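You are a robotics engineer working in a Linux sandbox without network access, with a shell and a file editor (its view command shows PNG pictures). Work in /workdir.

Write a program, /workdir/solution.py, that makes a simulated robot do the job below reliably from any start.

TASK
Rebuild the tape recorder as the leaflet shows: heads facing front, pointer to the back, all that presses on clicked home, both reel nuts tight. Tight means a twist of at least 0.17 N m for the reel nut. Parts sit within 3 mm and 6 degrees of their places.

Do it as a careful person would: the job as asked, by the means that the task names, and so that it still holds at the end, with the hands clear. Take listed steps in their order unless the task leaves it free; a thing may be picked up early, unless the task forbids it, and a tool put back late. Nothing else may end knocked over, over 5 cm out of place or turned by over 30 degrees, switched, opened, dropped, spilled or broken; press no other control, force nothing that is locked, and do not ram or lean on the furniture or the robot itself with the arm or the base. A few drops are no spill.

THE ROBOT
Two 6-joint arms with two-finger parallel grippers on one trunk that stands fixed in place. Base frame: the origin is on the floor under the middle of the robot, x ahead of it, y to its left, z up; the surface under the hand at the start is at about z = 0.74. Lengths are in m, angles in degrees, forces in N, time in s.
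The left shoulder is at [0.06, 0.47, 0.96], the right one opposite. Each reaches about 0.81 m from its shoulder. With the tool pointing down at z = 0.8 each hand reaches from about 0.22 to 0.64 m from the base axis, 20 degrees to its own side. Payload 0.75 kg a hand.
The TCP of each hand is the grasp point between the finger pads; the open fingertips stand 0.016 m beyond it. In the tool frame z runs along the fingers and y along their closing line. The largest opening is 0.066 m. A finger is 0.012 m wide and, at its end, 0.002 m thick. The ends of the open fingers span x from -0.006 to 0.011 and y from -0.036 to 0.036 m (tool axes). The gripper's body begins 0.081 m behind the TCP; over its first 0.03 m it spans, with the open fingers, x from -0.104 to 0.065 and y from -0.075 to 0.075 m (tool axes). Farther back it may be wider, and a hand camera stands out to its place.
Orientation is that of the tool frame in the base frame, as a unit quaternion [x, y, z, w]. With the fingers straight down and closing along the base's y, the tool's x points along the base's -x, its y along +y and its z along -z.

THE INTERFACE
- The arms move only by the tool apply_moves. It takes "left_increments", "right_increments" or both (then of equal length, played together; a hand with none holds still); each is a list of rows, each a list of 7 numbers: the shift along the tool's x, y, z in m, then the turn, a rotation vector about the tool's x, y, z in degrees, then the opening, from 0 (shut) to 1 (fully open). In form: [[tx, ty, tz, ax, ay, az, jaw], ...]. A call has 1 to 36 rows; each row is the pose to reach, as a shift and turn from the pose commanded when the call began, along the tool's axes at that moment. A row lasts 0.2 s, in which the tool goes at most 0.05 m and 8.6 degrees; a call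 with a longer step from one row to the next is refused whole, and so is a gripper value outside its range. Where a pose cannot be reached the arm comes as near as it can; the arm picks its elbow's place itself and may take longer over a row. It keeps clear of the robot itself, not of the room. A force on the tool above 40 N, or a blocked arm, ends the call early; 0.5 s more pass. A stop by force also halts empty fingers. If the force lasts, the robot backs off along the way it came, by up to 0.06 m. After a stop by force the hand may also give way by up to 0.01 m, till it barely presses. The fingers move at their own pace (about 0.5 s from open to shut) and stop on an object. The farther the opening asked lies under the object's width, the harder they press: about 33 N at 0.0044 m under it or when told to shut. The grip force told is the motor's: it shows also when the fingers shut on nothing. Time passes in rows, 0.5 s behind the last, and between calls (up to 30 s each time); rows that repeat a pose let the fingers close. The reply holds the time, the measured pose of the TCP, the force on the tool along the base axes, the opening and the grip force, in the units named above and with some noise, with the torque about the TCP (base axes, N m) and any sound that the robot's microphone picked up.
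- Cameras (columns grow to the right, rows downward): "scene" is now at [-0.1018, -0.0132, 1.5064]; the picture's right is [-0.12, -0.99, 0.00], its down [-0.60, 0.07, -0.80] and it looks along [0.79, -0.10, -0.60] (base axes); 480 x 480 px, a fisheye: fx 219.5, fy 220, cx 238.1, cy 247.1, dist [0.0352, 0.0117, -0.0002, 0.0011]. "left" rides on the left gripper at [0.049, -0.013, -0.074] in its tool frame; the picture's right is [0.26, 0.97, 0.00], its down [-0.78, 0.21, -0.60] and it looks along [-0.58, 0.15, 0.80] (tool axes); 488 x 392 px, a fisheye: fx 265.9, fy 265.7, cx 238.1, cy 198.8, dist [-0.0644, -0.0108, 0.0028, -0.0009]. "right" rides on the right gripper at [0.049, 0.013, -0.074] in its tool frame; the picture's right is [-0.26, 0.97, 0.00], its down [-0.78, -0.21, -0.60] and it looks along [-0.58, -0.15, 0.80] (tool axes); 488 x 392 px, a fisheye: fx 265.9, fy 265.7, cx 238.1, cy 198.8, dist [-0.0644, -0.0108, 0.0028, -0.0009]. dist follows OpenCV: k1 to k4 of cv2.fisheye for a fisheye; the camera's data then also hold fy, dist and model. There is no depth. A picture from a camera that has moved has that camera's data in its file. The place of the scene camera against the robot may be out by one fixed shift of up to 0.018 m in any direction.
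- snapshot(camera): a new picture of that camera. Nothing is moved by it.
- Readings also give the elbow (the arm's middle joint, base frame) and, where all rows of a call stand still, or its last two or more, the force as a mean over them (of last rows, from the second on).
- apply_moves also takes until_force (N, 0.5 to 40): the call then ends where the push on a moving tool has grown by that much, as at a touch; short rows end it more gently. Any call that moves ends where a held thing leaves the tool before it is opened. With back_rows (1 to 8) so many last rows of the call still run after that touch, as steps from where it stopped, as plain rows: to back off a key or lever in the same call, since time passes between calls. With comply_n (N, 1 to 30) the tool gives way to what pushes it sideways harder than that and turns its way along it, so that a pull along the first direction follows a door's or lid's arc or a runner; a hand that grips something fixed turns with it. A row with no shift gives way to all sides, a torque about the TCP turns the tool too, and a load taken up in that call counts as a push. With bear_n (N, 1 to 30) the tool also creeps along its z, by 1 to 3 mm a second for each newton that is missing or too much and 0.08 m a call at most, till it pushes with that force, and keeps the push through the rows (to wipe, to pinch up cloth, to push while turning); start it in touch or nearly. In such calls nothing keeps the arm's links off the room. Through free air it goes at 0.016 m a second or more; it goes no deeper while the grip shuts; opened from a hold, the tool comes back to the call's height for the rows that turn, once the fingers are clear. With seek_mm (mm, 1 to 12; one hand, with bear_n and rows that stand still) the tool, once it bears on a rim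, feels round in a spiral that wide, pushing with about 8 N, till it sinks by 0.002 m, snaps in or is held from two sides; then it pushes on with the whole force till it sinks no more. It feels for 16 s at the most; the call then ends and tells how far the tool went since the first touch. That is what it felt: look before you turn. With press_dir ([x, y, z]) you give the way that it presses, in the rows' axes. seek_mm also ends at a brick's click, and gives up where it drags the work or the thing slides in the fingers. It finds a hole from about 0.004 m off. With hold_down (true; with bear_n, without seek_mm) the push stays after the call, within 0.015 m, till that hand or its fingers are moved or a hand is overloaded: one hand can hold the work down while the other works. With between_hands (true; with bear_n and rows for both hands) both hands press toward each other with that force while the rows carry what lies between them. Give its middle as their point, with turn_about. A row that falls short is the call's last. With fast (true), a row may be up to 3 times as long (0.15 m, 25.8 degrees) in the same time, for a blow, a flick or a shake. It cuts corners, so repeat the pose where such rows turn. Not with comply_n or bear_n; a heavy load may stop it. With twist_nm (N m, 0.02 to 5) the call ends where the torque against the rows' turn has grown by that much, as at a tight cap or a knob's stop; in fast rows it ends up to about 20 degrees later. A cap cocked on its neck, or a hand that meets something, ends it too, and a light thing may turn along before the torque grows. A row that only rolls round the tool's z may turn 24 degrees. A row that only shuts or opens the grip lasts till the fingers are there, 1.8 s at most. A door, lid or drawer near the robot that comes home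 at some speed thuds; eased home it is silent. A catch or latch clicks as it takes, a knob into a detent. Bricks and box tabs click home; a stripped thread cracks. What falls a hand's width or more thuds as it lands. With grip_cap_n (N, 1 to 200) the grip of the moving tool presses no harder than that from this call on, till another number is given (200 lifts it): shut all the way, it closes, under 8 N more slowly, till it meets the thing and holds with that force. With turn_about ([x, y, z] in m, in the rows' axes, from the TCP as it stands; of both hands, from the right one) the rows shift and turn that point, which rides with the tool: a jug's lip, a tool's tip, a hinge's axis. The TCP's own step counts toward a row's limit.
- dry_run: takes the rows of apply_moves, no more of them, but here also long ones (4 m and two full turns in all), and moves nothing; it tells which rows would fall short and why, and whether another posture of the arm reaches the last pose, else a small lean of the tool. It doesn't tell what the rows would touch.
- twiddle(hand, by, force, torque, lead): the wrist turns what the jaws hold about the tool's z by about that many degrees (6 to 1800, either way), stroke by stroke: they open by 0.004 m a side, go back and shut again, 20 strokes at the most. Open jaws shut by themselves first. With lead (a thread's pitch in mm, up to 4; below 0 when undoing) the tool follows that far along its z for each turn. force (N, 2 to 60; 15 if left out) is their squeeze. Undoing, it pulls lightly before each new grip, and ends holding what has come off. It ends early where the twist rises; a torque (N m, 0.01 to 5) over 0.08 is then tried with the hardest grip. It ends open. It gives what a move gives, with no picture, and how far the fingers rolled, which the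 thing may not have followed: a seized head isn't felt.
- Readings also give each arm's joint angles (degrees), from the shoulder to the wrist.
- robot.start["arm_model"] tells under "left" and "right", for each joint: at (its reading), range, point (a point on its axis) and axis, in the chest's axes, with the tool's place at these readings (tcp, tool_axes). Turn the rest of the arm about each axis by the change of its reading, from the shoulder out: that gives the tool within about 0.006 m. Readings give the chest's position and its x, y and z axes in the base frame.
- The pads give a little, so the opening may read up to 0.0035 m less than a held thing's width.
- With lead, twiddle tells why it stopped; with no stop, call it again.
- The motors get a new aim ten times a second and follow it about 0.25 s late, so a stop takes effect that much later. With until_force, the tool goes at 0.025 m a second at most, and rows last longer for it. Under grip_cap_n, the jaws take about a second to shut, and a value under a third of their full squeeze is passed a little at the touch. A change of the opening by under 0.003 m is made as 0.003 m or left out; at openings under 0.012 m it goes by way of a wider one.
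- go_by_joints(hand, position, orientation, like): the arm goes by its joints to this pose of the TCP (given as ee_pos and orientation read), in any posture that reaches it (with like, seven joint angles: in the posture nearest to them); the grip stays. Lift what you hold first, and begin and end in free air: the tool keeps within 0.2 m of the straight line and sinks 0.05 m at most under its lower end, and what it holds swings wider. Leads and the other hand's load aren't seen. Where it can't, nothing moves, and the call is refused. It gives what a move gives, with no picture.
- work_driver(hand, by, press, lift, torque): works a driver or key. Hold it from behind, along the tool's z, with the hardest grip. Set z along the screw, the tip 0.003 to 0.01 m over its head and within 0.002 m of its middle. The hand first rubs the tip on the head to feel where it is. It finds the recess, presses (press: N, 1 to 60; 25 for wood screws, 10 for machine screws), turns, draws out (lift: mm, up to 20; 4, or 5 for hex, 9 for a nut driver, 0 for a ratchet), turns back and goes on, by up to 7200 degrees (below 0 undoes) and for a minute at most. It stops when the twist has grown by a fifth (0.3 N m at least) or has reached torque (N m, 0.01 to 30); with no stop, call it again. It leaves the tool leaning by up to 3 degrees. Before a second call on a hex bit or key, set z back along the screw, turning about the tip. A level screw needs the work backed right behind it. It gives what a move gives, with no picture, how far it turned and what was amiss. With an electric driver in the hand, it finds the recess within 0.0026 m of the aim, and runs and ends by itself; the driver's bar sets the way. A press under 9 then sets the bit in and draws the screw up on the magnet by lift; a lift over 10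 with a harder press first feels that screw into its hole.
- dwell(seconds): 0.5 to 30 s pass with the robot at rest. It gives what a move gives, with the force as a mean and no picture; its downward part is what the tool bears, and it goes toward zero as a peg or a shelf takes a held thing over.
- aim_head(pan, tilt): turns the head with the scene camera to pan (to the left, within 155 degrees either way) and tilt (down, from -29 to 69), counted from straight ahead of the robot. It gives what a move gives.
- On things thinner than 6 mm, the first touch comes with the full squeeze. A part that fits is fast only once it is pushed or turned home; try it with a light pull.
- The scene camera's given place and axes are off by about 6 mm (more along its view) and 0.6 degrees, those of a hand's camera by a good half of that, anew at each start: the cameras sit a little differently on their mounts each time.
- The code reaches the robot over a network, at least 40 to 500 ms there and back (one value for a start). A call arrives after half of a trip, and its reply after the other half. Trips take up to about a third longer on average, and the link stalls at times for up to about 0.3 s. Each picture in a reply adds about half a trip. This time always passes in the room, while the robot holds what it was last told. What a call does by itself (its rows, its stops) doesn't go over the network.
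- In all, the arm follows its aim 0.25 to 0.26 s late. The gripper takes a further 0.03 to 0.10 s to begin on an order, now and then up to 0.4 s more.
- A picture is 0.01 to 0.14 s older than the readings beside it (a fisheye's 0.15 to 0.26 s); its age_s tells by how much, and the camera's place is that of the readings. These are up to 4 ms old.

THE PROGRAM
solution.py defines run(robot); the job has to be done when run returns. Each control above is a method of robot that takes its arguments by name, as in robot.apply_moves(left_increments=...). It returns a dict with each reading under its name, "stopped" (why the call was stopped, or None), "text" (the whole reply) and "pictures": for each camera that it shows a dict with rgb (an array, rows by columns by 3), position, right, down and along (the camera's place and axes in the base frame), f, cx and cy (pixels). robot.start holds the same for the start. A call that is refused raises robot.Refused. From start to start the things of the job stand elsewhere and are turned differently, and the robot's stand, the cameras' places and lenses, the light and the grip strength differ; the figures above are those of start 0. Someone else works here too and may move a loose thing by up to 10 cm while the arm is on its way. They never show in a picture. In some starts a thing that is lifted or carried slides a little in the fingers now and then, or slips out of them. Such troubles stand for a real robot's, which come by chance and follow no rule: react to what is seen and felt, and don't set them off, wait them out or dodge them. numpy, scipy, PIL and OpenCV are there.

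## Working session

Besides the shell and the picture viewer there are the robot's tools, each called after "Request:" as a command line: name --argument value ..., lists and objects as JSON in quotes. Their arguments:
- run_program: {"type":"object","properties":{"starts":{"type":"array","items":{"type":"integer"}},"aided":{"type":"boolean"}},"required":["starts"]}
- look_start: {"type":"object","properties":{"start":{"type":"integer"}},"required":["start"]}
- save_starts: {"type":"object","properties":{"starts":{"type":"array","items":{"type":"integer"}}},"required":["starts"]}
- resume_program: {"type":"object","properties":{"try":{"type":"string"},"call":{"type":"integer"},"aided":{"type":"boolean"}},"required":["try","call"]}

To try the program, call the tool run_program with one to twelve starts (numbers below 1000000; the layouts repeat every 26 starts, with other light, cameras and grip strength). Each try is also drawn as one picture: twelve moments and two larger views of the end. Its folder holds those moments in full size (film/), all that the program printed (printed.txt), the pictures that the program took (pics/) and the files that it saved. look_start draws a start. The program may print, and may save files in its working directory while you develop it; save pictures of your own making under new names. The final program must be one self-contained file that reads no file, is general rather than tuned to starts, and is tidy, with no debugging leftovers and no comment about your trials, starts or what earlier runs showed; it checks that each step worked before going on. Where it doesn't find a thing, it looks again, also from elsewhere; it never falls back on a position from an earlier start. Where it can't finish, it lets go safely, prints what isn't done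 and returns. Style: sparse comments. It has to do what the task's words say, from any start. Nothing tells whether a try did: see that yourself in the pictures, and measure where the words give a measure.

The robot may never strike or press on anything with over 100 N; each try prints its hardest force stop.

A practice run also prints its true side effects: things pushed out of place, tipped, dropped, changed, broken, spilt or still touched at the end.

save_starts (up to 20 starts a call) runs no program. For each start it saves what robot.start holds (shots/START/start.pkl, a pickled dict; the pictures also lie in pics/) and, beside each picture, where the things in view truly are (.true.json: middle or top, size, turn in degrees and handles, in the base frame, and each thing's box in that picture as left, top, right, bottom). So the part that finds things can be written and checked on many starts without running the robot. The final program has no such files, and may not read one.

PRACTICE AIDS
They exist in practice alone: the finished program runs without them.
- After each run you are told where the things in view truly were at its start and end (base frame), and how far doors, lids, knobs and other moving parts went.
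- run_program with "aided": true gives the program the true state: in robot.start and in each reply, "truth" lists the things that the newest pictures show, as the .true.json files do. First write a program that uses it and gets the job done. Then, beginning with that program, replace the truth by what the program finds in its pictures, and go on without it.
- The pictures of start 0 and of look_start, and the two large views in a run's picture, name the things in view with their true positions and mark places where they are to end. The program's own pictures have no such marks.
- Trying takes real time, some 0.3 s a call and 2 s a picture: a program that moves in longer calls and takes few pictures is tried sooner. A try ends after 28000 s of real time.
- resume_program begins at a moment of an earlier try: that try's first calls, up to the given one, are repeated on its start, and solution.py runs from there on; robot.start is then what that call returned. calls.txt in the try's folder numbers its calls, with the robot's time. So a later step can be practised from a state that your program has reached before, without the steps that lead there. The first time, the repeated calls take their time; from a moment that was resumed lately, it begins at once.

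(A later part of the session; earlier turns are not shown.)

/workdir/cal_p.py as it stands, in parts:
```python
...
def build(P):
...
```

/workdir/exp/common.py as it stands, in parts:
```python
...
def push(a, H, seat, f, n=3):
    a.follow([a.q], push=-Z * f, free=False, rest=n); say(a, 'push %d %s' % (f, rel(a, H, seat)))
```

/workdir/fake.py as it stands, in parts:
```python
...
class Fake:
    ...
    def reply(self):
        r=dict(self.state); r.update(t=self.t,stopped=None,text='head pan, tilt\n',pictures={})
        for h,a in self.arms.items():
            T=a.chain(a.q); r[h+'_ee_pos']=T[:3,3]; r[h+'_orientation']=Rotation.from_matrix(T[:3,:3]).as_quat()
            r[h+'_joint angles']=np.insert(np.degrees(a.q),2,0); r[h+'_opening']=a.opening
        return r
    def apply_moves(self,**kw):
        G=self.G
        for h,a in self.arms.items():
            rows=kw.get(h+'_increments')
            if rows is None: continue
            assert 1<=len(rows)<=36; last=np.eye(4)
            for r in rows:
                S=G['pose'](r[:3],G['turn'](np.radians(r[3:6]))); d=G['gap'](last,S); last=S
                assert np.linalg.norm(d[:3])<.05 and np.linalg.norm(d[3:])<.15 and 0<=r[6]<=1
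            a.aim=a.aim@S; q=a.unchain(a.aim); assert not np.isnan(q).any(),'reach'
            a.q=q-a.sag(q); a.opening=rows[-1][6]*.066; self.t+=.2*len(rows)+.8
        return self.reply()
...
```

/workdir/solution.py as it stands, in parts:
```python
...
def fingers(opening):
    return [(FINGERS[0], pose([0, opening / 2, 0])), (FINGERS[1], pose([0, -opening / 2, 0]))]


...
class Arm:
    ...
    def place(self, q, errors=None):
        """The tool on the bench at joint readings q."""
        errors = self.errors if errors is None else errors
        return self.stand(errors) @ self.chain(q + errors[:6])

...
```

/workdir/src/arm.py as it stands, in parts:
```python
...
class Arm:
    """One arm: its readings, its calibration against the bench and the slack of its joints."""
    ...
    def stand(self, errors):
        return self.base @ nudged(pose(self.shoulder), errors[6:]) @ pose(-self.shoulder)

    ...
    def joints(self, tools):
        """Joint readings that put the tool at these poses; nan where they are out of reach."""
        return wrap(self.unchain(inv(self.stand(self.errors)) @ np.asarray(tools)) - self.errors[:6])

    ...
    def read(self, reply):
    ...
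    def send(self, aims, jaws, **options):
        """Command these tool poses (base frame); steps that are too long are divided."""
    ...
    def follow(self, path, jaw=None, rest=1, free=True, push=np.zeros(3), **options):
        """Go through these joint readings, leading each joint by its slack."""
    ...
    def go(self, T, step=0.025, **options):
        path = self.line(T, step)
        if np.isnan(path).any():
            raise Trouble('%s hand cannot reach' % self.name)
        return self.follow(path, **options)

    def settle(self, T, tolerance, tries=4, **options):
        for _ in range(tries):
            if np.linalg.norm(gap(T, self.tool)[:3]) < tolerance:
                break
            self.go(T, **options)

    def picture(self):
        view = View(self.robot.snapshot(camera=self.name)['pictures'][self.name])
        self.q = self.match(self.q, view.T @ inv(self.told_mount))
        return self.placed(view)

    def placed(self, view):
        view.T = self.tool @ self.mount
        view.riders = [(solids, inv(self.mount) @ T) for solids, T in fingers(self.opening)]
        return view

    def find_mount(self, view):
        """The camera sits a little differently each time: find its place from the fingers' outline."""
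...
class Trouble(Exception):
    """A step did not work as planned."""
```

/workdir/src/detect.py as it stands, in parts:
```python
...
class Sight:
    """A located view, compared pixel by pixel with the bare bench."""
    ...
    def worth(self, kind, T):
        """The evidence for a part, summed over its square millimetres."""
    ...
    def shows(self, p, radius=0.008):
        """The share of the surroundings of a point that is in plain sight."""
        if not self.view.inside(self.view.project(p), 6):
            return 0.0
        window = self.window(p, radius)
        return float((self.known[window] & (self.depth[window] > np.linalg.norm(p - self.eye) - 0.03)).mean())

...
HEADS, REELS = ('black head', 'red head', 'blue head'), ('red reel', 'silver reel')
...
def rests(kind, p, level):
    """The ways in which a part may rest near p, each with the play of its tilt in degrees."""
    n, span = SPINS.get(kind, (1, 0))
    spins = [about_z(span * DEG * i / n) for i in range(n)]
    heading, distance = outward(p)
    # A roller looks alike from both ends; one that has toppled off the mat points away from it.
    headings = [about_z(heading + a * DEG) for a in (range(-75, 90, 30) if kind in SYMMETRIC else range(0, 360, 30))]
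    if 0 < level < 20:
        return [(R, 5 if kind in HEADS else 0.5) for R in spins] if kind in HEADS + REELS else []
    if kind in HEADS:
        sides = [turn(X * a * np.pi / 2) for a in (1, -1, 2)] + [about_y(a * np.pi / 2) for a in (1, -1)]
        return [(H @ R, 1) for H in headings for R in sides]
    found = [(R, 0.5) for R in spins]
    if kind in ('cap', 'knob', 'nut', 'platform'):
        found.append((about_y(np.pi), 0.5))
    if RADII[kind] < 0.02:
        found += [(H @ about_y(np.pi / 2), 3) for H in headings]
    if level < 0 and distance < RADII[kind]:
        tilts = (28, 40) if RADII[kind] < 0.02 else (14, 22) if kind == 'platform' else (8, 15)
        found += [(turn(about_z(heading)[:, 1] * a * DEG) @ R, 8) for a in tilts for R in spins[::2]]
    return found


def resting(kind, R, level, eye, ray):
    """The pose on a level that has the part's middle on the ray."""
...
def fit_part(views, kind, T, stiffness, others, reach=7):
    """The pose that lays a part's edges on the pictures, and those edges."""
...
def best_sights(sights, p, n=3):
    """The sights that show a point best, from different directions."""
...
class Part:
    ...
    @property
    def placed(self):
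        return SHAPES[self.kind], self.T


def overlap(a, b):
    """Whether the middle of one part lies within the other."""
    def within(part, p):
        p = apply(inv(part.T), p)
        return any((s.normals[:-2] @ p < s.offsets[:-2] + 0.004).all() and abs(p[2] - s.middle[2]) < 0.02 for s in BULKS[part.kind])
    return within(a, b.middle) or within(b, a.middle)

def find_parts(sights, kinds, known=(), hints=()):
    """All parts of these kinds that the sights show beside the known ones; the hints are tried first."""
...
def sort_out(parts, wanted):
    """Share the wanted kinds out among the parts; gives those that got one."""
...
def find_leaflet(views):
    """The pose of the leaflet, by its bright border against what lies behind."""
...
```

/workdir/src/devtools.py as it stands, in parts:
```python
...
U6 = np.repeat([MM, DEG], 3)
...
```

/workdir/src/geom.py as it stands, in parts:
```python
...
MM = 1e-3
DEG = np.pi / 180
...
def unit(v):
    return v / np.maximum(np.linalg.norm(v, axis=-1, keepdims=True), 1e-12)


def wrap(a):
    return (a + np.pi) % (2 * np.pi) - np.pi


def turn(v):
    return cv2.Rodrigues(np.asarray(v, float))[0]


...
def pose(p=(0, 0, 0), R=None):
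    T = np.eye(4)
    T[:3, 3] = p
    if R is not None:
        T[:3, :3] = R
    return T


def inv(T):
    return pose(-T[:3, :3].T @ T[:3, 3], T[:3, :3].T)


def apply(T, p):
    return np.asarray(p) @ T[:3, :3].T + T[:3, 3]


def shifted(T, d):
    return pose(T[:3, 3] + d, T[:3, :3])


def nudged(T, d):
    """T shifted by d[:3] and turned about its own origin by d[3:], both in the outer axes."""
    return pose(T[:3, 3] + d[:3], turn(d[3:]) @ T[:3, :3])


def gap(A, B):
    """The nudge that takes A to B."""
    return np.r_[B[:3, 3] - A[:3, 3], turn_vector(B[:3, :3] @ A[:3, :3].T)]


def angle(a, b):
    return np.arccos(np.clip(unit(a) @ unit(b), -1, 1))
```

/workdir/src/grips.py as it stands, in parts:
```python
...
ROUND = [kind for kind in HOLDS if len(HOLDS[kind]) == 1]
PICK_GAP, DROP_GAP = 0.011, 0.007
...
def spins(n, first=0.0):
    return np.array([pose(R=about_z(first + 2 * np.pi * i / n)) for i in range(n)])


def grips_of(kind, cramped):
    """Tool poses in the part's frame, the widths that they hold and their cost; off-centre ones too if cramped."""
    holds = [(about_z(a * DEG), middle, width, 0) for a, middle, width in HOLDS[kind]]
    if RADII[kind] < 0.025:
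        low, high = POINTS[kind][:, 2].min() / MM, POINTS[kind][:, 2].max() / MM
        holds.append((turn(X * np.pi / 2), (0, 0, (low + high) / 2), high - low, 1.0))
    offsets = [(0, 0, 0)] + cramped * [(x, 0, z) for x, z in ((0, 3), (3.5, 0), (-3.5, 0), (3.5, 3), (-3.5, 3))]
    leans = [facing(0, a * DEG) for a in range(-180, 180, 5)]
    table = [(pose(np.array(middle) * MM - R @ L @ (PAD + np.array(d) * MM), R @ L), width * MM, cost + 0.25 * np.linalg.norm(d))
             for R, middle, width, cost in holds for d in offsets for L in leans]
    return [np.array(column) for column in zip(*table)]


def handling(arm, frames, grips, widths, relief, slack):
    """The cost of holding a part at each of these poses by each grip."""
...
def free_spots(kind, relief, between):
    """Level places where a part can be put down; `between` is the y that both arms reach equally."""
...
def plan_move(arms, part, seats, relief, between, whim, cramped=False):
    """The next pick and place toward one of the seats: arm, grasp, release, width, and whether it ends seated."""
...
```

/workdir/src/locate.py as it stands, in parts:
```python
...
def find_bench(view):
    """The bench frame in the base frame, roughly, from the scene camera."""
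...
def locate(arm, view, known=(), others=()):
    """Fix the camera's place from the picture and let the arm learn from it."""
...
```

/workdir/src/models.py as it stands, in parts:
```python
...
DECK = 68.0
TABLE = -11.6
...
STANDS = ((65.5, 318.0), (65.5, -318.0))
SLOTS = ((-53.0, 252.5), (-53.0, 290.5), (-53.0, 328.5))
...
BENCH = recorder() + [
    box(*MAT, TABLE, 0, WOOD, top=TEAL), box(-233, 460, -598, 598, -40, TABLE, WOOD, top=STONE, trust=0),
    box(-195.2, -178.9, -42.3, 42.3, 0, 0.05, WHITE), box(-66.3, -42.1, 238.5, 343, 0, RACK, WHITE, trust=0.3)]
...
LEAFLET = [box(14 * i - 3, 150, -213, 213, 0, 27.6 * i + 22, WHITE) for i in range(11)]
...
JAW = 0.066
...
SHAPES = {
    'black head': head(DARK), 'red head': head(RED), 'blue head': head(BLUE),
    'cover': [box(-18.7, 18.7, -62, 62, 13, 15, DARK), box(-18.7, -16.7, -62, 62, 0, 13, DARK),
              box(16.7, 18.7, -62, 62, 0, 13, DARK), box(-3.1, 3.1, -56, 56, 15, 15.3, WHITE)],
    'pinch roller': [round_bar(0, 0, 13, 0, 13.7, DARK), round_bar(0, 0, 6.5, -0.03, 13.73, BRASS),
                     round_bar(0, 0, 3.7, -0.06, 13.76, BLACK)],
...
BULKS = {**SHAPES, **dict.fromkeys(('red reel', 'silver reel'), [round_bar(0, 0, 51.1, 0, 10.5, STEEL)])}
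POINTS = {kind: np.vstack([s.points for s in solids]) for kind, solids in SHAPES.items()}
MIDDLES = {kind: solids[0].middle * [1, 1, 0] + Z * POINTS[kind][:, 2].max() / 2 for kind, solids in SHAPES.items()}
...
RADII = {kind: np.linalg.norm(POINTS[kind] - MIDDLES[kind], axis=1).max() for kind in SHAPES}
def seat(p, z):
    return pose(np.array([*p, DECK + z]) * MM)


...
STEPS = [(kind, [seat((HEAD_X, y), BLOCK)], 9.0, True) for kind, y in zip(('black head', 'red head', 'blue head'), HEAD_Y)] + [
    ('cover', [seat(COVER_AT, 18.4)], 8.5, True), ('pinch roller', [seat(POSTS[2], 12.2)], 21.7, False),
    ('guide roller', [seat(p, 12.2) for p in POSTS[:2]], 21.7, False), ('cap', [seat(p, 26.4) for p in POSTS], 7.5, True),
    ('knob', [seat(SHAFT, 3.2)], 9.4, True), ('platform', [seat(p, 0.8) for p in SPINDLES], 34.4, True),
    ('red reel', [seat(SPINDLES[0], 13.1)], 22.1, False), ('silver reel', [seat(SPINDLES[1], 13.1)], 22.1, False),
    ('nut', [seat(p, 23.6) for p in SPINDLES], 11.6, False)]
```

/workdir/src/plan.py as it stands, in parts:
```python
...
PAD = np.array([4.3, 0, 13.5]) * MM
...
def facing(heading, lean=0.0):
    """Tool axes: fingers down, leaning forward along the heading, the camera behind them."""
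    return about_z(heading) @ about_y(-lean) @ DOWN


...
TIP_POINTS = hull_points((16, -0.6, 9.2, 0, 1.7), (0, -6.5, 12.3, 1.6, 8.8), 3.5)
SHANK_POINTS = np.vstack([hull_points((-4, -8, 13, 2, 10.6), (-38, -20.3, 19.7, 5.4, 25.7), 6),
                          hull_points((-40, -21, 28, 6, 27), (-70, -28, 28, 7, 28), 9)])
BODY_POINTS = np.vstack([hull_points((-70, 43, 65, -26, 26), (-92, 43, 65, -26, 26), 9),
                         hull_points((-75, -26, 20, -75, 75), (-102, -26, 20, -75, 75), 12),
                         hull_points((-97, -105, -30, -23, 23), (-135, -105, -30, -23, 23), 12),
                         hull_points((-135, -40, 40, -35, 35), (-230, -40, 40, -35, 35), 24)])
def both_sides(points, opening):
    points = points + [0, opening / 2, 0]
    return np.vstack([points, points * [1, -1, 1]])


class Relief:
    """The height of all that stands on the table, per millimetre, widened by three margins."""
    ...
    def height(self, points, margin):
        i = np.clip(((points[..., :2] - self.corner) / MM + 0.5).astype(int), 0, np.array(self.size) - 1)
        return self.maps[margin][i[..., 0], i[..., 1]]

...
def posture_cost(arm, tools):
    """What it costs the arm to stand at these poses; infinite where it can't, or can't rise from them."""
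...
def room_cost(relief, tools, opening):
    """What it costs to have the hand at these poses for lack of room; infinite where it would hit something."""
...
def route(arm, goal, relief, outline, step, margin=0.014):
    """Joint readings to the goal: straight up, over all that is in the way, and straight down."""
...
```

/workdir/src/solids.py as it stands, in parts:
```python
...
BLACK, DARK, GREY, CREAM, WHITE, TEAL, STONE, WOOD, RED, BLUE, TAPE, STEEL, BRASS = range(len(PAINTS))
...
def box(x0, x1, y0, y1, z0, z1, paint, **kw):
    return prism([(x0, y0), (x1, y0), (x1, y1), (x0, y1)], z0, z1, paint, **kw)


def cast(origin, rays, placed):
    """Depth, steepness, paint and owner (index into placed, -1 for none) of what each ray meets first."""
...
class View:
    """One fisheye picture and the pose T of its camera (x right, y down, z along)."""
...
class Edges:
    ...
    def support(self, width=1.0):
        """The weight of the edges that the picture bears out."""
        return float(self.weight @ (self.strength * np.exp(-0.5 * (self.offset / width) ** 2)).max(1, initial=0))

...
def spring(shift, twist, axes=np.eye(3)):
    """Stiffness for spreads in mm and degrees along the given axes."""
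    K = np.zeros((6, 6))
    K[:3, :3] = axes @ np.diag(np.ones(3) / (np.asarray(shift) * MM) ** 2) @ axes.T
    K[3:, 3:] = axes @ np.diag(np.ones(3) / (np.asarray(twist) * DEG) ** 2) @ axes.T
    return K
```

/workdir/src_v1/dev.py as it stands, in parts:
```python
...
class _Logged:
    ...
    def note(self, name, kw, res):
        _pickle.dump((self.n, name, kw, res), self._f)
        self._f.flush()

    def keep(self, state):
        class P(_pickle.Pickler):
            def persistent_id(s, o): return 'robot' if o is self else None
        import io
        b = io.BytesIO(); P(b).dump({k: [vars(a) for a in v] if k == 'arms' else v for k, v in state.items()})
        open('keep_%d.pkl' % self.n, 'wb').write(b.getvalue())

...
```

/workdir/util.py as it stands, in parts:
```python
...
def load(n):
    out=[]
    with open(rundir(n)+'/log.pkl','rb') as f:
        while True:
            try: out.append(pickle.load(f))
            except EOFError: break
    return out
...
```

```bash
cd /workdir; python - <<'E'
def sub(path, old, new):
    s=open(path).read(); assert s.count(old)==1,(path,old,s.count(old)); open(path,'w').write(s.replace(old,new))
sub('src/grips.py',"""    offsets = [(0, 0, 0)] + cramped""","""    elif kind == 'cover' and cramped:
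        holds += [(R @ turn(X * a * DEG), (0, 0, 9), width, 2.0) for R, _, width, _ in holds for a in (14, -14)]
    offsets = [(0, 0, 0)] + cramped""")
sub('src/detect.py',"""    def placed(self):
        return SHAPES[self.kind], self.T
""","""    def placed(self):
        return SHAPES[self.kind], self.T

    @property
    def level(self):
        return np.abs(self.T[2, :3]).max() > 0.9995

    def put(self, T):
        self.T, self.options = T, [(self.evidence, T, self.kind)]
""")
E
cat > src/cell.py <<'E'


# ---------------------------------------------------------------- looking and moving about

HAND_POINTS = np.vstack([both_sides(TIP_POINTS, JAW), both_sides(SHANK_POINTS, JAW), BODY_POINTS])
FACINGS = np.array([facing(h * DEG, a * DEG) for h in range(-180, 180, 15) for a in (-45, -35, -25, -12, 0, 12, 25, 35, 45)])
TOUR = [np.array([x, y * side, 0]) * MM for side in (1, -1) for x, y in (
    (-170, 0), (-180, 150), (-180, 290), (-170, 420), (-40, 400), (110, 380), (130, 230), (-20, 230))]
NOOKS = [np.array(p) * MM for p in ((-50, 70, DECK), (-50, -70, DECK), (50, 70, DECK), (50, -70, DECK),
                                    (160, 110, 0), (160, -110, 0), (0, 500, 0), (0, -500, 0))]
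HOLDERS = [np.array([*p, 16]) * MM for p in STANDS + SLOTS]


def touching(point, tips):
    """Tool poses of all facings that have the tool's points `tips` at a point."""
    tools = np.tile(np.eye(4), (len(FACINGS), 1, 1))
    tools[:, :3, :3] = FACINGS
    tools[:, :3, 3] = point - (FACINGS @ np.asarray(tips)[..., None])[..., 0]
    return tools


def raised(tools, height):
    return tools + pose(Z * height) - np.eye(4)


class Cell:
    """The two arms and what is known about the bench."""

    def __init__(self, robot):
        bench = find_bench(View(robot.start['pictures']['scene']))
        self.arms, self.between = [Arm(robot, name, bench) for name in ('left', 'right')], -bench[1, 3]
        self.backdrop = [([box(195, 400, -220, 220, TABLE, 320, WHITE, trust=0)], np.eye(4))]
        self.loose, self.fitted = [], []
        self.wanted = [kind for kind, seats, _, _ in STEPS for _ in seats]
        self.last_seen = {}
        for arm in self.arms:
            view = View(robot.start['pictures'][arm.name])
            arm.find_mount(view)
            locate(arm, arm.placed(view))

    def things(self, but=None):
        return self.backdrop + [part.placed for part in self.loose + self.fitted if part is not but]

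    def relief(self, but=None):
        return Relief([(BENCH, np.eye(4))] + self.things(but))

    def park(self, arm):
        if not arm.parked:
            goal = arm.base @ pose([0.33, arm.side * 0.45, 0.98], facing(0))
            arm.follow(route(arm, goal, self.relief(), HAND_POINTS, 0.04), jaw=1.0)
            arm.parked = True

    def travel(self, arm, goal, opening=JAW, hold=None):
        for other in self.arms:
            if other is not arm:
                self.park(other)
        arm.parked = False
        if hold:
            path = route(arm, goal, self.relief(hold.part), np.vstack([HAND_POINTS, hold.outline]), 0.025)
        else:
            path = route(arm, goal, self.relief(), HAND_POINTS, 0.035)
        if not arm.follow(path, jaw=0.0 if hold else opening / JAW) and arm.reply['stopped']:
            raise Trouble('the %s hand was stopped on its way' % arm.name)
        tell(arm, 'travel miss %s' % (gap(goal, arm.tool) / U6))  #D

    def look(self, arm, hold=None):
        """A picture from the hand's camera, located on the bench."""
        view = arm.picture()
        bare = list(view.riders)
        if hold:
            view.riders.append((BULKS[hold.part.kind], inv(hold.grip @ arm.mount)))
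        before = view.T  #D
        view.support = locate(arm, view, others=self.things(hold and hold.part))
        view.riders = bare
        noted_view(self, arm, view, before, hold)  #D
        return view

    def look_at(self, p, distance, taken=()):
        """A view of a point from a handy direction that differs from those taken; None if there is none."""
        relief, options = self.relief(), []
        for arm in self.arms:
            gaze = unit(PAD + X * 0.008 - arm.mount[:3, 3])
            tools, rays = touching(p, arm.mount[:3, 3] + gaze * distance), FACINGS @ gaze
            cost = posture_cost(arm, tools) + room_cost(relief, raised(tools, -0.01), JAW) + 0.5 * arm.parked
            cost += (np.arccos(-rays[:, 2]) / (20 * DEG) - 1.1) ** 2 + 0.3 * np.nan_to_num(np.abs(arm.joints(tools) - arm.q)).max(1)
            cost += 0.5 * unit(rays * [1, 1, 0]) @ unit(p * [1, 0.6, 0])
            cost += 10 * (cast(p + Z * 0.02, -rays, [(BENCH, np.eye(4))] + self.backdrop)[3] >= 0)
            for view in taken:
                cost += 3 * np.exp(-((rays - unit(p - view.T[:3, 3])) ** 2).sum(1) / 0.2)
            options.append((cost.min(), arm, tools[cost.argmin()]))
        cost, arm, tool = min(options, key=lambda o: o[0])
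        if np.isfinite(cost):
            self.travel(arm, tool)
            view = self.look(arm)
            return view if view.support else None

    def views(self, points, distance, taken=()):
        views = []
        for p in points:
            near = [v for v in [*taken, *views] if angle(p - v.T[:3, 3], v.T[:3, 2]) < 25 * DEG]
            views += filter(None, [self.look_at(p, distance, near)])
        return views

    def take_stock(self, views, hints=()):
        """Bring the list of loose parts up to date with these views."""
        sights = [Sight(view, self.backdrop + [part.placed for part in self.fitted]) for view in views]

        def gone(part):
            chosen = [s for s in best_sights(sights, part.middle) if s.shows(part.middle, RADII[part.kind]) > 0.8]
            return chosen and max(s.worth(part.kind, part.T) for s in chosen) < 0.15 * part.evidence

        self.last_seen.update({part.kind: part.middle for part in self.loose if gone(part)})
        kept = [part for part in self.loose if not gone(part)]
        found = find_parts(sights, sorted(set(self.wanted)), kept, hints)
        tell_stock(self, kept, found)  #D
        self.loose = sort_out(kept + found, self.wanted)

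    def survey(self):
        views = [self.look_at(p, 0.24) for p in TOUR]
        views = [view for view in views if view]
        if not views:
            raise Trouble('the bench is not in sight')
        self.backdrop = [(LEAFLET, find_leaflet(views))]
        self.take_stock(views, HOLDERS)

    def inspect(self, part):
        """Find a part anew in close views."""
        views = self.views([part.middle] * 2, 0.165)
        if views:
            self.last_seen[part.kind] = part.middle
            self.loose.remove(part)
            self.take_stock(views, [part.middle])
        for other in self.loose:
            other.inspected |= np.linalg.norm(other.middle - part.middle) < 0.015

    def search(self, kind):
        """Look for a missing kind, first where it was last seen."""
        def missing():
            return all(part.kind != kind for part in self.loose)
        last, taken = self.last_seen.get(kind, NOOKS[4]), []
        points = [last] * 2 + 2 * sorted(TOUR + NOOKS, key=lambda p: np.linalg.norm(p - last))
        for i in range(0, len(points), 2):
            if not missing():
                return
            taken += self.views(points[i:i + 2], 0.22, taken)
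            self.take_stock(taken[-3:], HOLDERS * (kind in HEADS + REELS))
        if missing():
            raise Lost('the %s is nowhere to be seen' % kind)

    def choose(self, kind):
        """A loose part of this kind whose place is well known."""
        for _ in range(12):
            self.search(kind)
            part = min((p for p in self.loose if p.kind == kind), key=lambda p: (not p.inspected, p.tilt))
            if part.inspected:
                return part
            self.inspect(part)
        raise Lost('the %s cannot be made out' % kind)


class Lost(Exception):
    """The job cannot go on."""
E
cat > src/work.py <<'E'


# ---------------------------------------------------------------- picking and fitting

def edge_share(edges):
    return sum(e.support() for e in edges) / max(sum(e.weight.sum() for e in edges), 8)


class Hold:
    """A part in a hand; `grip` is the tool's pose in the part's frame."""

    def __init__(self, arm, part, grip):
        self.arm, self.part, self.grip = arm, part, grip

    @property
    def T(self):
        return self.arm.tool @ inv(self.grip)

    @property
    def outline(self):
        ends = np.vstack([s.points[s.ends] for s in BULKS[self.part.kind]])
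        points = ends[:, 0] + (ends[:, 1] - ends[:, 0]) * np.linspace(0, 1, 7)[:, None, None]
        return apply(inv(self.grip), points.reshape(-1, 3))

    def tool(self, frame, height=0.0, offset=(0, 0)):
        """The tool pose that has the part over a frame."""
        return shifted(frame, [*offset, height]) @ self.grip

    def offset(self, frame):
        return self.T[:3, 3] - frame[:3, 3]

    def refit(self, view, others):
        """See how the part sits in the fingers; it may have slid."""
        fits = []
        for shift, twist, reach, handicap in (((0.7, 0.15, 0.35), (0.4, 0.8, 0.6), 7, 0), ((3, 0.3, 2), (1.5, 5, 2), 16, 0.12)):
            T, edges = fit_part([view], self.part.kind, self.T, spring(shift, twist, self.arm.tool[:3, :3]), others, reach)
            fits.append((edge_share(edges) - handicap, T))
        share, T = max(fits, key=lambda f: f[0])
        tell_refit(self, fits)  #D
        if share > 0.4:
            self.grip = inv(T) @ self.arm.tool


class Fitter(Cell):
    """Takes the parts to their seats."""

    def __init__(self, robot):
        super().__init__(robot)
        self.hold, self.dice = None, np.random.default_rng(0)

    def surroundings(self, part):
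        return [(BENCH, np.eye(4))] + self.things(part)

    def sighted(self, part, view, stiffness, reach):
        """Fit a part to a view; None if it isn't there."""
        T, edges = fit_part([view], part.kind, part.T, stiffness, self.surroundings(part), reach)
        tell_part('sighted %.2f %s' % (edge_share(edges), gap(part.T, T) / U6), part.kind, T)  #D
        return T if edge_share(edges) > 0.35 else None

    def pick(self, part, arm, grasp, width, slack):
        grip = inv(part.T) @ grasp
        self.travel(arm, shifted(grasp, Z * 0.035))
        view = self.look(arm)
        play = 0.02 if part.level else 1.0
        spin = 0.02 if part.kind in ROUND and part.kind != 'knob' and abs(part.T[2, 2]) > 0.9 else 3
        T = self.sighted(part, view, spring((2, 2, 0.5 * play), (play, play, spin)), 10)
        if T is None:
            part.inspected = False
            raise Trouble('the %s is not where it was' % part.kind)
        part.put(T)
        grasp = T @ grip
        arm.go(shifted(grasp, Z * 0.018), jaw=min((width + slack) / JAW, 1), rest=2)
        arm.settle(shifted(grasp, Z * 0.018), 0.0012, 2)
        arm.go(grasp, 0.008, free=False)
        if np.linalg.norm(gap(grasp, arm.tool)[:3]) < 0.004:
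            arm.settle(grasp, 0.0015, 2, free=False)
        part.inspected = False
        miss = gap(grasp, arm.tool)[:3]
        tell(arm, 'at the grasp %s' % (miss / MM))  #D
        if np.linalg.norm(miss) > 0.0035:
            raise Trouble('the fingers did not get round the %s' % part.kind)
        arm.grip(0)
        tell(arm, 'shut')  #D
        if not -0.005 < arm.opening - width < 0.003:
            raise Trouble('the fingers did not get hold of the %s' % part.kind)
        arm.width = arm.opening
        d = gap(pose(PAD), inv(grasp) @ arm.tool @ pose(PAD)) * [1, 0, 1, 0, 1, 0]
        self.hold = hold = Hold(arm, part, grip @ nudged(pose(PAD), d) @ pose(-PAD))
        arm.go(shifted(arm.tool, Z * 0.016), 0.006, free=False, rest=0)
        arm.go(shifted(arm.tool, Z * 0.016))
        hold.refit(self.look(arm, hold), self.surroundings(part))

    def let_go(self):
        hold, self.hold = self.hold, None
        arm = hold.arm
        arm.follow([arm.q], free=False)
        hold.part.put(hold.T)
        arm.grip(arm.opening + DROP_GAP)
        tell(arm, 'let go')  #D
        arm.go(shifted(arm.tool, Z * 0.02), 0.007, free=False, rest=0)
        self.rise(arm, 0.015)

    def rise(self, arm, height, **options):
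        path = arm.line(shifted(arm.tool, Z * height), 0.01)
        path = path[~np.isnan(path).any(1)]
        if len(path):
            arm.follow(path, **options)

    def set_down(self, frame):
        hold = self.hold
        self.travel(hold.arm, hold.tool(frame, 0.02), hold=hold)
        hold.refit(self.look(hold.arm, hold), self.surroundings(hold.part))
        hold.arm.go(hold.tool(frame, -0.001), 0.006, free=False, rest=2)
        tell(hold.arm, 'set down %s' % (hold.offset(frame) / MM))  #D
        self.let_go()

    def peck(self, frame, entry, tries):
        """Dip the part toward its seat here and there until it sinks onto its post."""
        hold, arm = self.hold, self.hold.arm
        grid = np.stack(np.meshgrid(*[np.linspace(-0.003, 0.003, 31)] * 2), -1).reshape(-1, 2)
        belief = np.exp(-0.5 * (grid ** 2).sum(1) / 0.0009 ** 2)
        near = np.exp(-0.5 * ((grid[:, None] - grid) ** 2).sum(-1) / 0.0006 ** 2)
        lag = np.zeros(2)
        for _ in range(tries):
            aim, here = grid[(near @ belief).argmax()], hold.offset(frame)[:2]
            way = [(here, 3), (aim - lag, 3), (aim - lag, 2.5)] + [(aim - lag, z) for z in (1, -1, -3, -5.5)]
            arm.follow(arm.joints([nudged(hold.tool(frame, entry + z * MM, p), -arm.drift) for p, z in way]), free=False)
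            landed = hold.offset(frame)
            tell(arm, 'peck %s aim %s landed %s' % (hold.part.kind, aim / MM, (landed - Z * entry) / MM))  #D
            if landed[2] < entry - 0.0028:
                return True
            lag += 0.3 * (landed[:2] - aim)
            belief *= 1 - 0.9 * np.exp(-0.5 * ((grid - landed[:2]) ** 2).sum(1) / 0.0005 ** 2)
        return False

    def seek(self, frame, entry):
        hold, arm = self.hold, self.hold.arm
        arm.go(hold.tool(frame, entry + 0.003), free=False)
        arm.settle(hold.tool(frame, entry + 0.002), 0.0008, 2)
        arm.send([arm.aim] * 3, [0] * 3, bear_n=8, seek_mm=3, press_dir=list(-arm.aim[2, :3]))
        tell(arm, 'seek %s' % ((hold.offset(frame) - Z * entry) / MM))  #D
        return hold.offset(frame)[2] < entry - 0.0028

    def engage(self, frame, entry):
        """Bring the held part onto its post."""
        hold, arm = self.hold, self.hold.arm
        self.travel(arm, hold.tool(frame, entry + 0.012), hold=hold)
        for attempt in range(5):
            hold.refit(self.look(arm, hold), self.surroundings(hold.part))
            tell_part('over', hold.part.kind, hold.T)  #D
            arm.settle(hold.tool(frame, entry + 0.004), 0.001, 3)
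            if self.seek(frame, entry) if attempt % 2 else self.peck(frame, entry, 8):
                return
            arm.go(shifted(arm.tool, Z * 0.012), 0.006, free=False)
            arm.settle(hold.tool(frame, entry + 0.012), 0.001, 3)
        raise Trouble('the %s does not go onto its post' % hold.part.kind)

    def push(self, arm, goal, forces):
        """Push down ever harder until something clicks."""
        for force in forces:
            if arm.sounds.count('snap'):
                break
            done = arm.follow(arm.line(goal), push=-Z * force, free=False, rest=2)
            tell(arm, 'push %d %s' % (force, gap(goal, arm.tool)[:3] / MM))  #D
            if not done:
                break
        return 'snap' in arm.sounds

    def thumb(self, part):
        """Press a part home with the fingertips."""
        opening = 0.024 if part.kind == 'platform' else 0.0
        top = apply(part.T, MIDDLES[part.kind] * [1, 1, 2])
        tips = [4.3 * MM, 0, 0.016] - np.outer(np.sign(FACINGS[:, 2, 0].round(2)) * 4.9 * MM, X)
        tools, relief = touching(top, tips), self.relief()
        lean = (np.arccos(-tools[:, 2, 2].clip(-1, 1)) / (35 * DEG)) ** 2
        cost = np.array([posture_cost(arm, tools) + room_cost(relief, raised(tools, 0.001), opening) + lean + 0.5 * arm.parked
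                         + 0.3 * np.nan_to_num(np.abs(arm.joints(tools) - arm.q)).max(1) for arm in self.arms])
        if not np.isfinite(cost.min()):
            raise Trouble('no hand can press on the %s' % part.kind)
        a, k = np.unravel_index(cost.argmin(), cost.shape)
        arm, tool = self.arms[a], tools[k]
        self.travel(arm, shifted(tool, Z * 0.025))
        self.look(arm)
        arm.go(shifted(tool, Z * 0.02), jaw=opening / JAW, rest=3)
        arm.settle(shifted(tool, Z * 0.005), 0.001, 3)
        clicked = self.push(arm, tool, (6, 14, 20, 25))
        arm.follow([arm.q], free=False)
        self.rise(arm, 0.03, free=False)
        return arm, clicked

    def mount(self, frame, entry, clicks):
        hold, arm, part = self.hold, self.hold.arm, self.hold.part
        arm.sounds.clear()
        self.engage(frame, entry)
        axis = hold.offset(frame)[:2]
        arm.go(hold.tool(frame, -0.001, axis), 0.005, free=False)
        tell(arm, 'down %s' % (hold.offset(frame) / MM))  #D
        clicked = clicks and self.push(arm, hold.tool(frame, -0.002, axis), (8, 13, 18))
        if not clicks and hold.offset(frame)[2] > 0.002:
            self.push(arm, hold.tool(frame, -0.002, axis), (6,))
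        self.let_go()
        self.check_seat(arm, part, frame)
        if clicks and not clicked:
            arm, clicked = self.thumb(part)
            self.check_seat(arm, part, frame)
        tell(arm, 'MOUNTED %s clicked %s' % (part.kind, clicked))  #D

    def check_seat(self, arm, part, frame):
        part.put(frame)
        arm.grip(JAW)
        spin = 0.02 if part.kind in ROUND and part.kind != 'knob' else 3
        T = self.sighted(part, self.look(arm), spring((1, 1, 0.3), (0.5, 0.5, spin)), 7)
        if T is None or np.linalg.norm(gap(frame, T)[:2]) > 0.0025:
            raise Trouble('the %s is not on its seat' % part.kind)

    def put_aside(self):
        """Leave the held part on a free spot, as it is held."""
        hold = self.hold
        kind, relief = hold.part.kind, self.relief(hold.part)
        frames = np.array([resting(kind, R @ hold.T[:3, :3], p[2] / MM, p, Z)
                           for p in free_spots(kind, relief, self.between) if p[2] < 0.001 for R in spins(24)[:, :3, :3]])
        cost = handling(hold.arm, raised(frames, 0.002), hold.grip[None], np.array([hold.arm.opening]), relief, DROP_GAP)
        self.set_down(frames[cost.argmin()])

    def recover(self):
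        """Get the hands empty and off the work."""
        if self.hold and self.hold.arm.width:
            try:
                self.put_aside()
            except Trouble:
                pass
        if self.hold:
            part, p = self.hold.part, self.hold.T[:3, 3]
            part.put(pose([*p[:2], self.relief(part).height(p, 0)]))
            self.hold = None
        for arm in self.arms:
            if not arm.parked:
                if arm.jaw == 0:
                    arm.grip(arm.opening + DROP_GAP)
                self.rise(arm, 0.03, free=False)

    def fit(self, kind, seats, entry, clicks):
        """Bring one part of this kind to one of the seats; gives that seat."""
        troubles = 0
        for _ in range(14):
            try:
                part = self.choose(kind)
                arm, grasp, release, width, final, slack = plan_move(
                    self.arms, part, seats, self.relief(), self.between, lambda shape: self.dice.random(shape) * 0.4 * troubles)
                frame = release @ inv(grasp) @ part.T
                self.pick(part, arm, grasp, width, slack)
                if not final:
                    self.set_down(frame)
                    continue
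                self.mount(frame, entry * MM, clicks)
                self.loose.remove(part)
                self.fitted.append(part)
                self.wanted.remove(kind)
                return min(range(len(seats)), key=lambda i: np.linalg.norm(seats[i][:3, 3] - frame[:3, 3]))
            except Trouble as trouble:
                print('Trying again: %s.' % trouble)
                troubles += 1
                self.recover()
        raise Lost('the %s could not be fitted' % kind)
E
cat > src/devwork.py <<'E'

NAMES = {'black head': 'erase', 'red head': 'record', 'blue head': 'play', 'cover': 'cover', 'pinch roller': 'pinch', 'guide roller': 'guide',
         'cap': 'cap', 'knob': 'knob', 'platform': 'platform', 'red reel': 'red tape', 'silver reel': 'silver', 'nut': 'nut'}

def start_number():
    import os
    return int(os.getcwd().split('start')[-1])

def mode():
    return start_number() // 26

def true_origin():
    import os, pickle
    if not hasattr(true_origin, 'O'):
        b = -CELL.arms[0].base[:3, :3].T @ CELL.arms[0].base[:3, 3]
        b = inv(CELL.arms[0].stand(CELL.arms[0].errors))[:3, 3] / 2 + inv(CELL.arms[1].stand(CELL.arms[1].errors))[:3, 3] / 2
        return np.array([0.4765 if b[0] < .5 else 0.5265, round(b[1] / .025) * .025, 0.7513])

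def tell(arm, label=''):
    r = arm.reply
    tail = r['text'].split('head pan, tilt')[1].split('\n', 1)[1:]
    tail = ' '.join(tail).replace('\n', ' / ')
    print(DEV.n, 't%.0f' % r['t'], arm.name[0], label, 'F', arm.force.round(), 'open %.1f' % (arm.opening / MM), tail and '| ' + tail)

def tell_part(label, kind, T):
    P = POINTS[kind]
    c = apply(T, (P.min(0) + P.max(0)) / 2)
    line = '      %s %s at %s yaw %.0f tilt %.0f' % (label, kind, c / MM, np.arctan2(T[1, 0], T[0, 0]) / DEG, angle(T[:3, 2], Z) / DEG)
    things = [t for t in DEV.truth or [] if NAMES[kind] in t['name']]
    if things:
        t = min(things, key=lambda t: np.linalg.norm(np.array(t['centre']) - true_origin() - c))
        line += ' TRUE off %s yaw %.0f tilt %.0f' % ((np.array(t['centre']) - true_origin() - c) / MM, wrap((t['yaw'] + 90) * DEG) / DEG, t['tilt'])
    print(line)

def tell_refit(hold, fits):
    R = hold.arm.tool[:3, :3]
    def local(T):
        M = pose(MIDDLES[hold.part.kind]); d = gap(hold.T @ M, T @ M); return np.r_[d[:3] @ R, d[3:] @ R] / U6
    print('      refit', ' / '.join('%.2f %s' % (s, local(T)) for s, T in fits))

def tell_stock(cell, kept, found):
    for p in cell.loose:
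        if p not in kept: print('      gone', p.kind, p.middle / MM)
    for p in found: tell_part('found %.0f lead %.2f' % (p.evidence, p.lead), p.kind, p.T)

def noted_view(cell, arm, view, before, hold):
    print(DEV.n, 'look', arm.name[0], 'sup %.2f' % view.support, 'corr', gap(before, view.T) / U6)
    DEV.note('view', {'label': hold.part.kind if hold else ''}, dict(T=view.T, tool=arm.tool, mount=arm.mount, q=arm.q, opening=arm.opening, support=view.support,
             held=hold and (hold.part.kind, hold.T), parts=[(p.kind, p.T) for p in cell.loose + cell.fitted], leaflet=cell.backdrop[0][1]))
E
cat > exp/e7.py <<'E'

def run(robot):
    global CELL
    CELL = cell = Fitter(robot)
    cell.survey()
    print('loose', len(cell.loose))
    steps = [STEPS[:4], STEPS[4:8], STEPS[8:11]][mode() % 3]
    for kind, seats, entry, clicks in steps:
        seats = list(seats)
        while seats:
            print('=====', kind)
            try:
                seats.pop(cell.fit(kind, seats, entry, clicks))
            except Lost as e:
                print('LOST', e); break
    for arm in cell.arms: cell.park(arm)
    DEV.keep(vars(cell))
E
cat > build.sh <<'E'
#!/bin/bash
# usage: build.sh file...   (core modules are put first, the dev wrapper last)
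cd /workdir
cat src/geom.py src/solids.py src/models.py src/arm.py src/locate.py src/plan.py src/detect.py src/grips.py src/cell.py src/work.py src/devtools.py src/devwork.py "$@" src/dev.py > solution.py
python -c "import ast;ast.parse(open('/workdir/solution.py').read())"
E
./build.sh exp/e7.py; (OMP_NUM_THREADS=1 timeout 100 python -u t_plan.py 2 | grep -i cover); python -m pyflakes solution.py 2>&1 | head
```

```text
   plan cover cost 6.2 left rest w 37 [-151  122    9] hd -93 lean -14 -> [-130  230    9] hd -30 lean -14 cramped
   plan cover cost 0.3 left SEAT w 37 [-130  230    8] hd -30 lean -10 -> [-52   8  94] hd 89 lean -10 
python3.13: No module named pyflakes
```

```bash
cd /workdir; cat > fake2.py <<'E'
"""Kinematic stand-in with rendered pictures and trivial grasping, for plain bugs."""
import pickle, sys, os, numpy as np, time, cv2
from fake import Fake
G={}; exec(open('/workdir/solution.py').read(),G); globals().update({k:G[k] for k in 'pose inv apply cast View BENCH LEAFLET SHAPES MIDDLES PAINTS PAD fingers HOLDS Z gap'.split()})
class Fake2(Fake):
    def __init__(self,s):
        Fake.__init__(self,s,G)
        self.parts=[[o[0][2],o[0][1].copy()] for o in pickle.load(open('/workdir/found.pkl','rb'))[s]]
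        self.leaf=pickle.load(open('/workdir/leaf.pkl','rb'))[s]; self.held={}; self.k=0
    def apply_moves(self,**kw):
        Fake.apply_moves(self,**kw)
        for h,a in self.arms.items():
            if h+'_increments' not in kw: continue
            T=a.place(a.q)
            if a.opening==0 and h not in self.held:
                p=min(self.parts,key=lambda p:np.linalg.norm(apply(p[1],MIDDLES[p[0]])-apply(T,PAD)))
                if np.linalg.norm(apply(p[1],MIDDLES[p[0]])-apply(T,PAD))<.012 and len(kw[h+'_increments'])==1:
                    H=inv(T)@p[1]; w=min(HOLDS[p[0]],key=lambda o:abs(np.cos(np.radians(o[0]))*H[1,0]+np.sin(np.radians(o[0]))*H[1,1]))[2]
                    self.held[h]=(p,H,w*1e-3-.0007)
            if h in self.held:
                p,H,w=self.held[h]
                if a.opening>w: del self.held[h]
                else: p[1]=T@H; a.opening=w
        r=self.reply(); self.k+=1
        if self.k%7==0: r['heard']='snap'
        return r
    def snapshot(self,camera):
        r=Fake.snapshot(self,camera); a=self.arms[camera]; v=View(r['pictures'][camera]); T=a.place(a.q); v.T=T@a.mount
        uv=np.stack(np.meshgrid(np.arange(488),np.arange(392)),-1).reshape(-1,2)
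        _,sh,p,_=cast(v.T[:3,3],v.rays(uv),[(BENCH,np.eye(4)),(LEAFLET,self.leaf)]+[(SHAPES[k],P) for k,P in self.parts]+[(s,T@F) for s,F in fingers(a.opening)])
        r['pictures'][camera]['rgb']=cv2.GaussianBlur((PAINTS[p,:3]*np.exp(-.7*sh[:,None])).reshape(392,488,3).clip(0,255).astype(np.uint8),(0,0),.6)
        return r
s=int(sys.argv[1]); os.makedirs('/tmp/fk_start%d'%s,exist_ok=True); os.chdir('/tmp/fk_start%d'%s)
f=Fake2(s%26)
for h,a in f.arms.items():
    a.find_mount(View(f.start['pictures'][h])); f.start['pictures'][h]=f.snapshot(h)['pictures'][h]
G['run'](f); print('sim t',f.t)
E
(for s in 0 26; do OMP_NUM_THREADS=1 timeout 280 python -u fake2.py $s > /tmp/f$s.txt 2>&1 & done; wait); cat /tmp/f0.txt /tmp/f26.txt; tail -30 /tmp/fk_start0/out.txt | cut -c1-200;  tail -30 /tmp/fk_start26/out.txt | cut -c1-200
```

```text
393 t885 l travel miss [-1.9 -2.3 -8.7  0.9  0.5 -0.7] F [0. 0. 0.] open 66.0 
394 look l sup 0.94 corr [-0.1  0.4 -0.  -0.  -0.  -0. ]
      found 5349 lead 1.00 cover at [-40.4   6.5  75.7] yaw 168 tilt 0 TRUE off [-145.1  153.5  -68.9] yaw -11 tilt 0
      found 2366 lead 0.04 knob at [-61.6  62.7  79.1] yaw 6 tilt 90 TRUE off [-150.9 -123.7  -79.4] yaw 177 tilt 90
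      found 549 lead 0.22 nut at [-63.5  24.8  80.3] yaw 3 tilt 90 TRUE off [ -81.  -244.8  -73.6] yaw 0 tilt 0
395 t887 l travel miss [ 2.9  1.7 -3.4  0.1 -0.   0.3] F [0. 0. 0.] open 66.0 
396 look l sup 0.74 corr [ 0.4 -0.   0.2  0.   0.1 -0. ]
397 t891 l travel miss [-0.2  2.   8.5 -0.8 -0.4  0.6] F [0. 0. 0.] open 66.0 
398 look l sup 0.72 corr [-0.4 -0.2 -0.2 -0.  -0.1  0.1]
399 t894 l travel miss [-3.1 -0.8  2.4  0.  -0.1 -0.3] F [0. 0. 0.] open 66.0 
400 look l sup 0.77 corr [ 0.  -0.3  0.1  0.   0.   0. ]
401 t899 l travel miss [-0.1 -3.2 -9.   0.4  0.7 -0.1] F [0. 0. 0.] open 66.0 
402 look l sup 0.72 corr [ 0.   0.1 -0.1 -0.1  0.   0. ]
      found 1283 lead 0.09 nut at [-36.8   5.   75. ] yaw 177 tilt 180 TRUE off [-107.7 -225.   -68.3] yaw 0 tilt 0
      found 1521 lead 0.06 pinch roller at [-63.8 -37.3  81.1] yaw 3 tilt 90 TRUE off [ -26.7 -221.7  -74.4] yaw 77 tilt 0
      found 2134 lead 0.10 knob at [-41.1 -38.9  79.1] yaw 1 tilt 90 TRUE off [-171.4  -22.1  -79.4] yaw 177 tilt 90
      found 2053 lead 0.08 pinch roller at [-36.9  58.9  81.1] yaw -0 tilt 90 TRUE off [ -53.6 -317.9  -74.4] yaw 77 tilt 0
      found 543 lead 0.08 nut at [-36.9 -16.8  75. ] yaw 177 tilt 180 TRUE off [-107.6 -203.2  -68.3] yaw 0 tilt 0
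403 t904 l travel miss [ 1.6  4.9  6.3 -0.3 -0.7 -0.1] F [0. 0. 0.] open 66.0 
404 look l sup 0.80 corr [ 0.3  0.4  0.3 -0.   0.  -0. ]
405 t908 l travel miss [-1.5 -4.4 -8.4  0.4  0.7  0.1] F [0. 0. 0.] open 66.0 
406 look l sup 0.86 corr [-0.3 -0.3 -0.2  0.1 -0.  -0. ]
      found 975 lead 0.03 nut at [-39.8   6.5  80.3] yaw 8 tilt 90 TRUE off [-104.7 -226.5  -73.6] yaw 0 tilt 0
      found 628 lead 0.09 pinch roller at [-63.  -37.4  81.1] yaw 1 tilt 90 TRUE off [ -27.5 -221.6  -74.4] yaw 77 tilt 0
      found 1234 lead 0.08 knob at [-40.9 -38.8  79.1] yaw -8 tilt 90 TRUE off [-171.6  -22.2  -79.4] yaw 177 tilt 90
      found 630 lead 0.20 knob at [-39.1 -16.   79.1] yaw 11 tilt 90 TRUE off [-173.4  -45.   -79.4] yaw 177 tilt 90
407 t914 l travel miss [ 1.9  3.1 10.5 -0.5 -0.6  0.5] F [0. 0. 0.] open 66.0 
408 look l sup 0.77 corr [ 0.3  0.2  0.1 -0.   0.   0. ]
410 t923 r travel miss [-0.9  4.2 -5.7  0.   0.6  0.1] F [ 0. -1.  0.] open 66.0 
411 look r sup 0.78 corr [ 0.2  0.1  0.5 -0.   0.1 -0. ]
      found 4284 lead 0.32 knob at [-165.  -138.8   11.1] yaw -113 tilt 90 TRUE off [-47.5  77.8 -11.4] yaw 177 tilt 90
      found 1911 lead 0.05 pinch roller at [-49.5 -61.2  74.9] yaw -1 tilt 0 TRUE off [ -41.  -197.8  -68.2] yaw 77 tilt 0
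   plan knob cost 6.9 left rest w 22 [-166 -139   11] hd 0 lean -5 -> [-161  -90   11] hd 0 lean -4 
735 t1474 l travel miss [ -0.    0.9 -11.5   0.9   0.5   0.5] F [0. 0. 0.] open 66.0 
736 look l sup 0.90 corr [ 0.4 -0.5 -0.2  0.1  0.1  0. ]
      sighted 0.71 [-1.  -0.4 -0.  -0.  -0.  -0.3] knob at [-166.  -139.2   11.1] yaw -3 tilt 90 TRUE off [-46.5  78.2 -11.4] yaw 177 tilt 90
740 t1481 l at the grasp [  1.3   2.8 -10.9] F [0. 0. 0.] open 33.0 
Trying again: the fingers did not get round the knob.
742 t1485 l travel miss [-2.3  0.8  0.4  0.3 -0.1 -0. ] F [0. 0. 0.] open 66.0 
743 look l sup 0.91 corr [-0.1 -0.   0.2 -0.1  0.  -0. ]
744 t1489 l travel miss [ 1.6  2.5 -1.8  0.2  0.1  0. ] F [0. 0. 0.] open 66.0 
745 look l sup 0.81 corr [-0.4  0.2  0.1 -0.  -0.1  0.1]
      found 4375 lead 0.28 knob at [-165.  -138.9   11.1] yaw 92 tilt 90 TRUE off [-47.5  77.9 -11.4] yaw 177 tilt 90
   plan knob cost 6.5 left rest w 22 [-166 -139   11] hd 0 lean +44 -> [-160  -90   10] hd 180 lean -45 
746 t1495 l travel miss [ -2.9  -1.8 -10.    0.7   0.1  -0.1] F [0. 0. 0.] open 66.0 
747 look l sup 0.81 corr [ 0.4 -0.1  0.3  0.   0.1 -0.1]
      sighted 0.53 [-5.3 -0.8 -0.  -0.   0.   0.6] knob at [-170.4 -139.7   11.1] yaw 178 tilt 90 TRUE off [-42.1  78.7 -11.4] yaw 177 tilt 90
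753 t1504 l at the grasp [ 2.4 -1.3  0.1] F [0. 0. 0.] open 33.0 
754 t1505 l shut F [0. 0. 0.] open 21.3 
757 look l sup 0.90 corr [-0.   0.1 -0.1 -0.   0.  -0. ]
      refit 0.63 [ 1.8  0.7 -0.1  0.4  1.   1.3] / 0.69 [-0.5  1.4  3.4  0.4  0.6  1.8]
758 t1515 l travel miss [ 3.7  1.5  3.5 -0.1 -0.1  0.1] F [0. 0. 0.] open 21.3 
759 look l sup 0.86 corr [-0.3 -0.1 -0.2 -0.  -0.1 -0. ]
      refit 0.89 [-0.8  0.3  1.  -0.1 -0.4 -0.1] / 0.81 [-1.3  0.5  1.8 -0.3 -0.9 -0. ]
760 t1518 l set down [-3.5 -2.6 -9.2] F [0. 0. 0.] open 21.3 
762 t1520 l let go F [0. 0. 0.] open 28.3 
765 t1525 l travel miss [-3.6 -2.3 -8.5  0.3  0.1  0. ] F [0. 0. 0.] open 66.0 
766 look l sup 0.96 corr [0.2 0.  0.  0.  0.  0. ]
767 t1528 l travel miss [ 0.1  3.9 -8.2  0.8  0.7  0. ] F [0. 0. 0.] open 66.0 
768 look l sup 0.91 corr [-0.   0.1  0.2 -0.   0.  -0. ]
```

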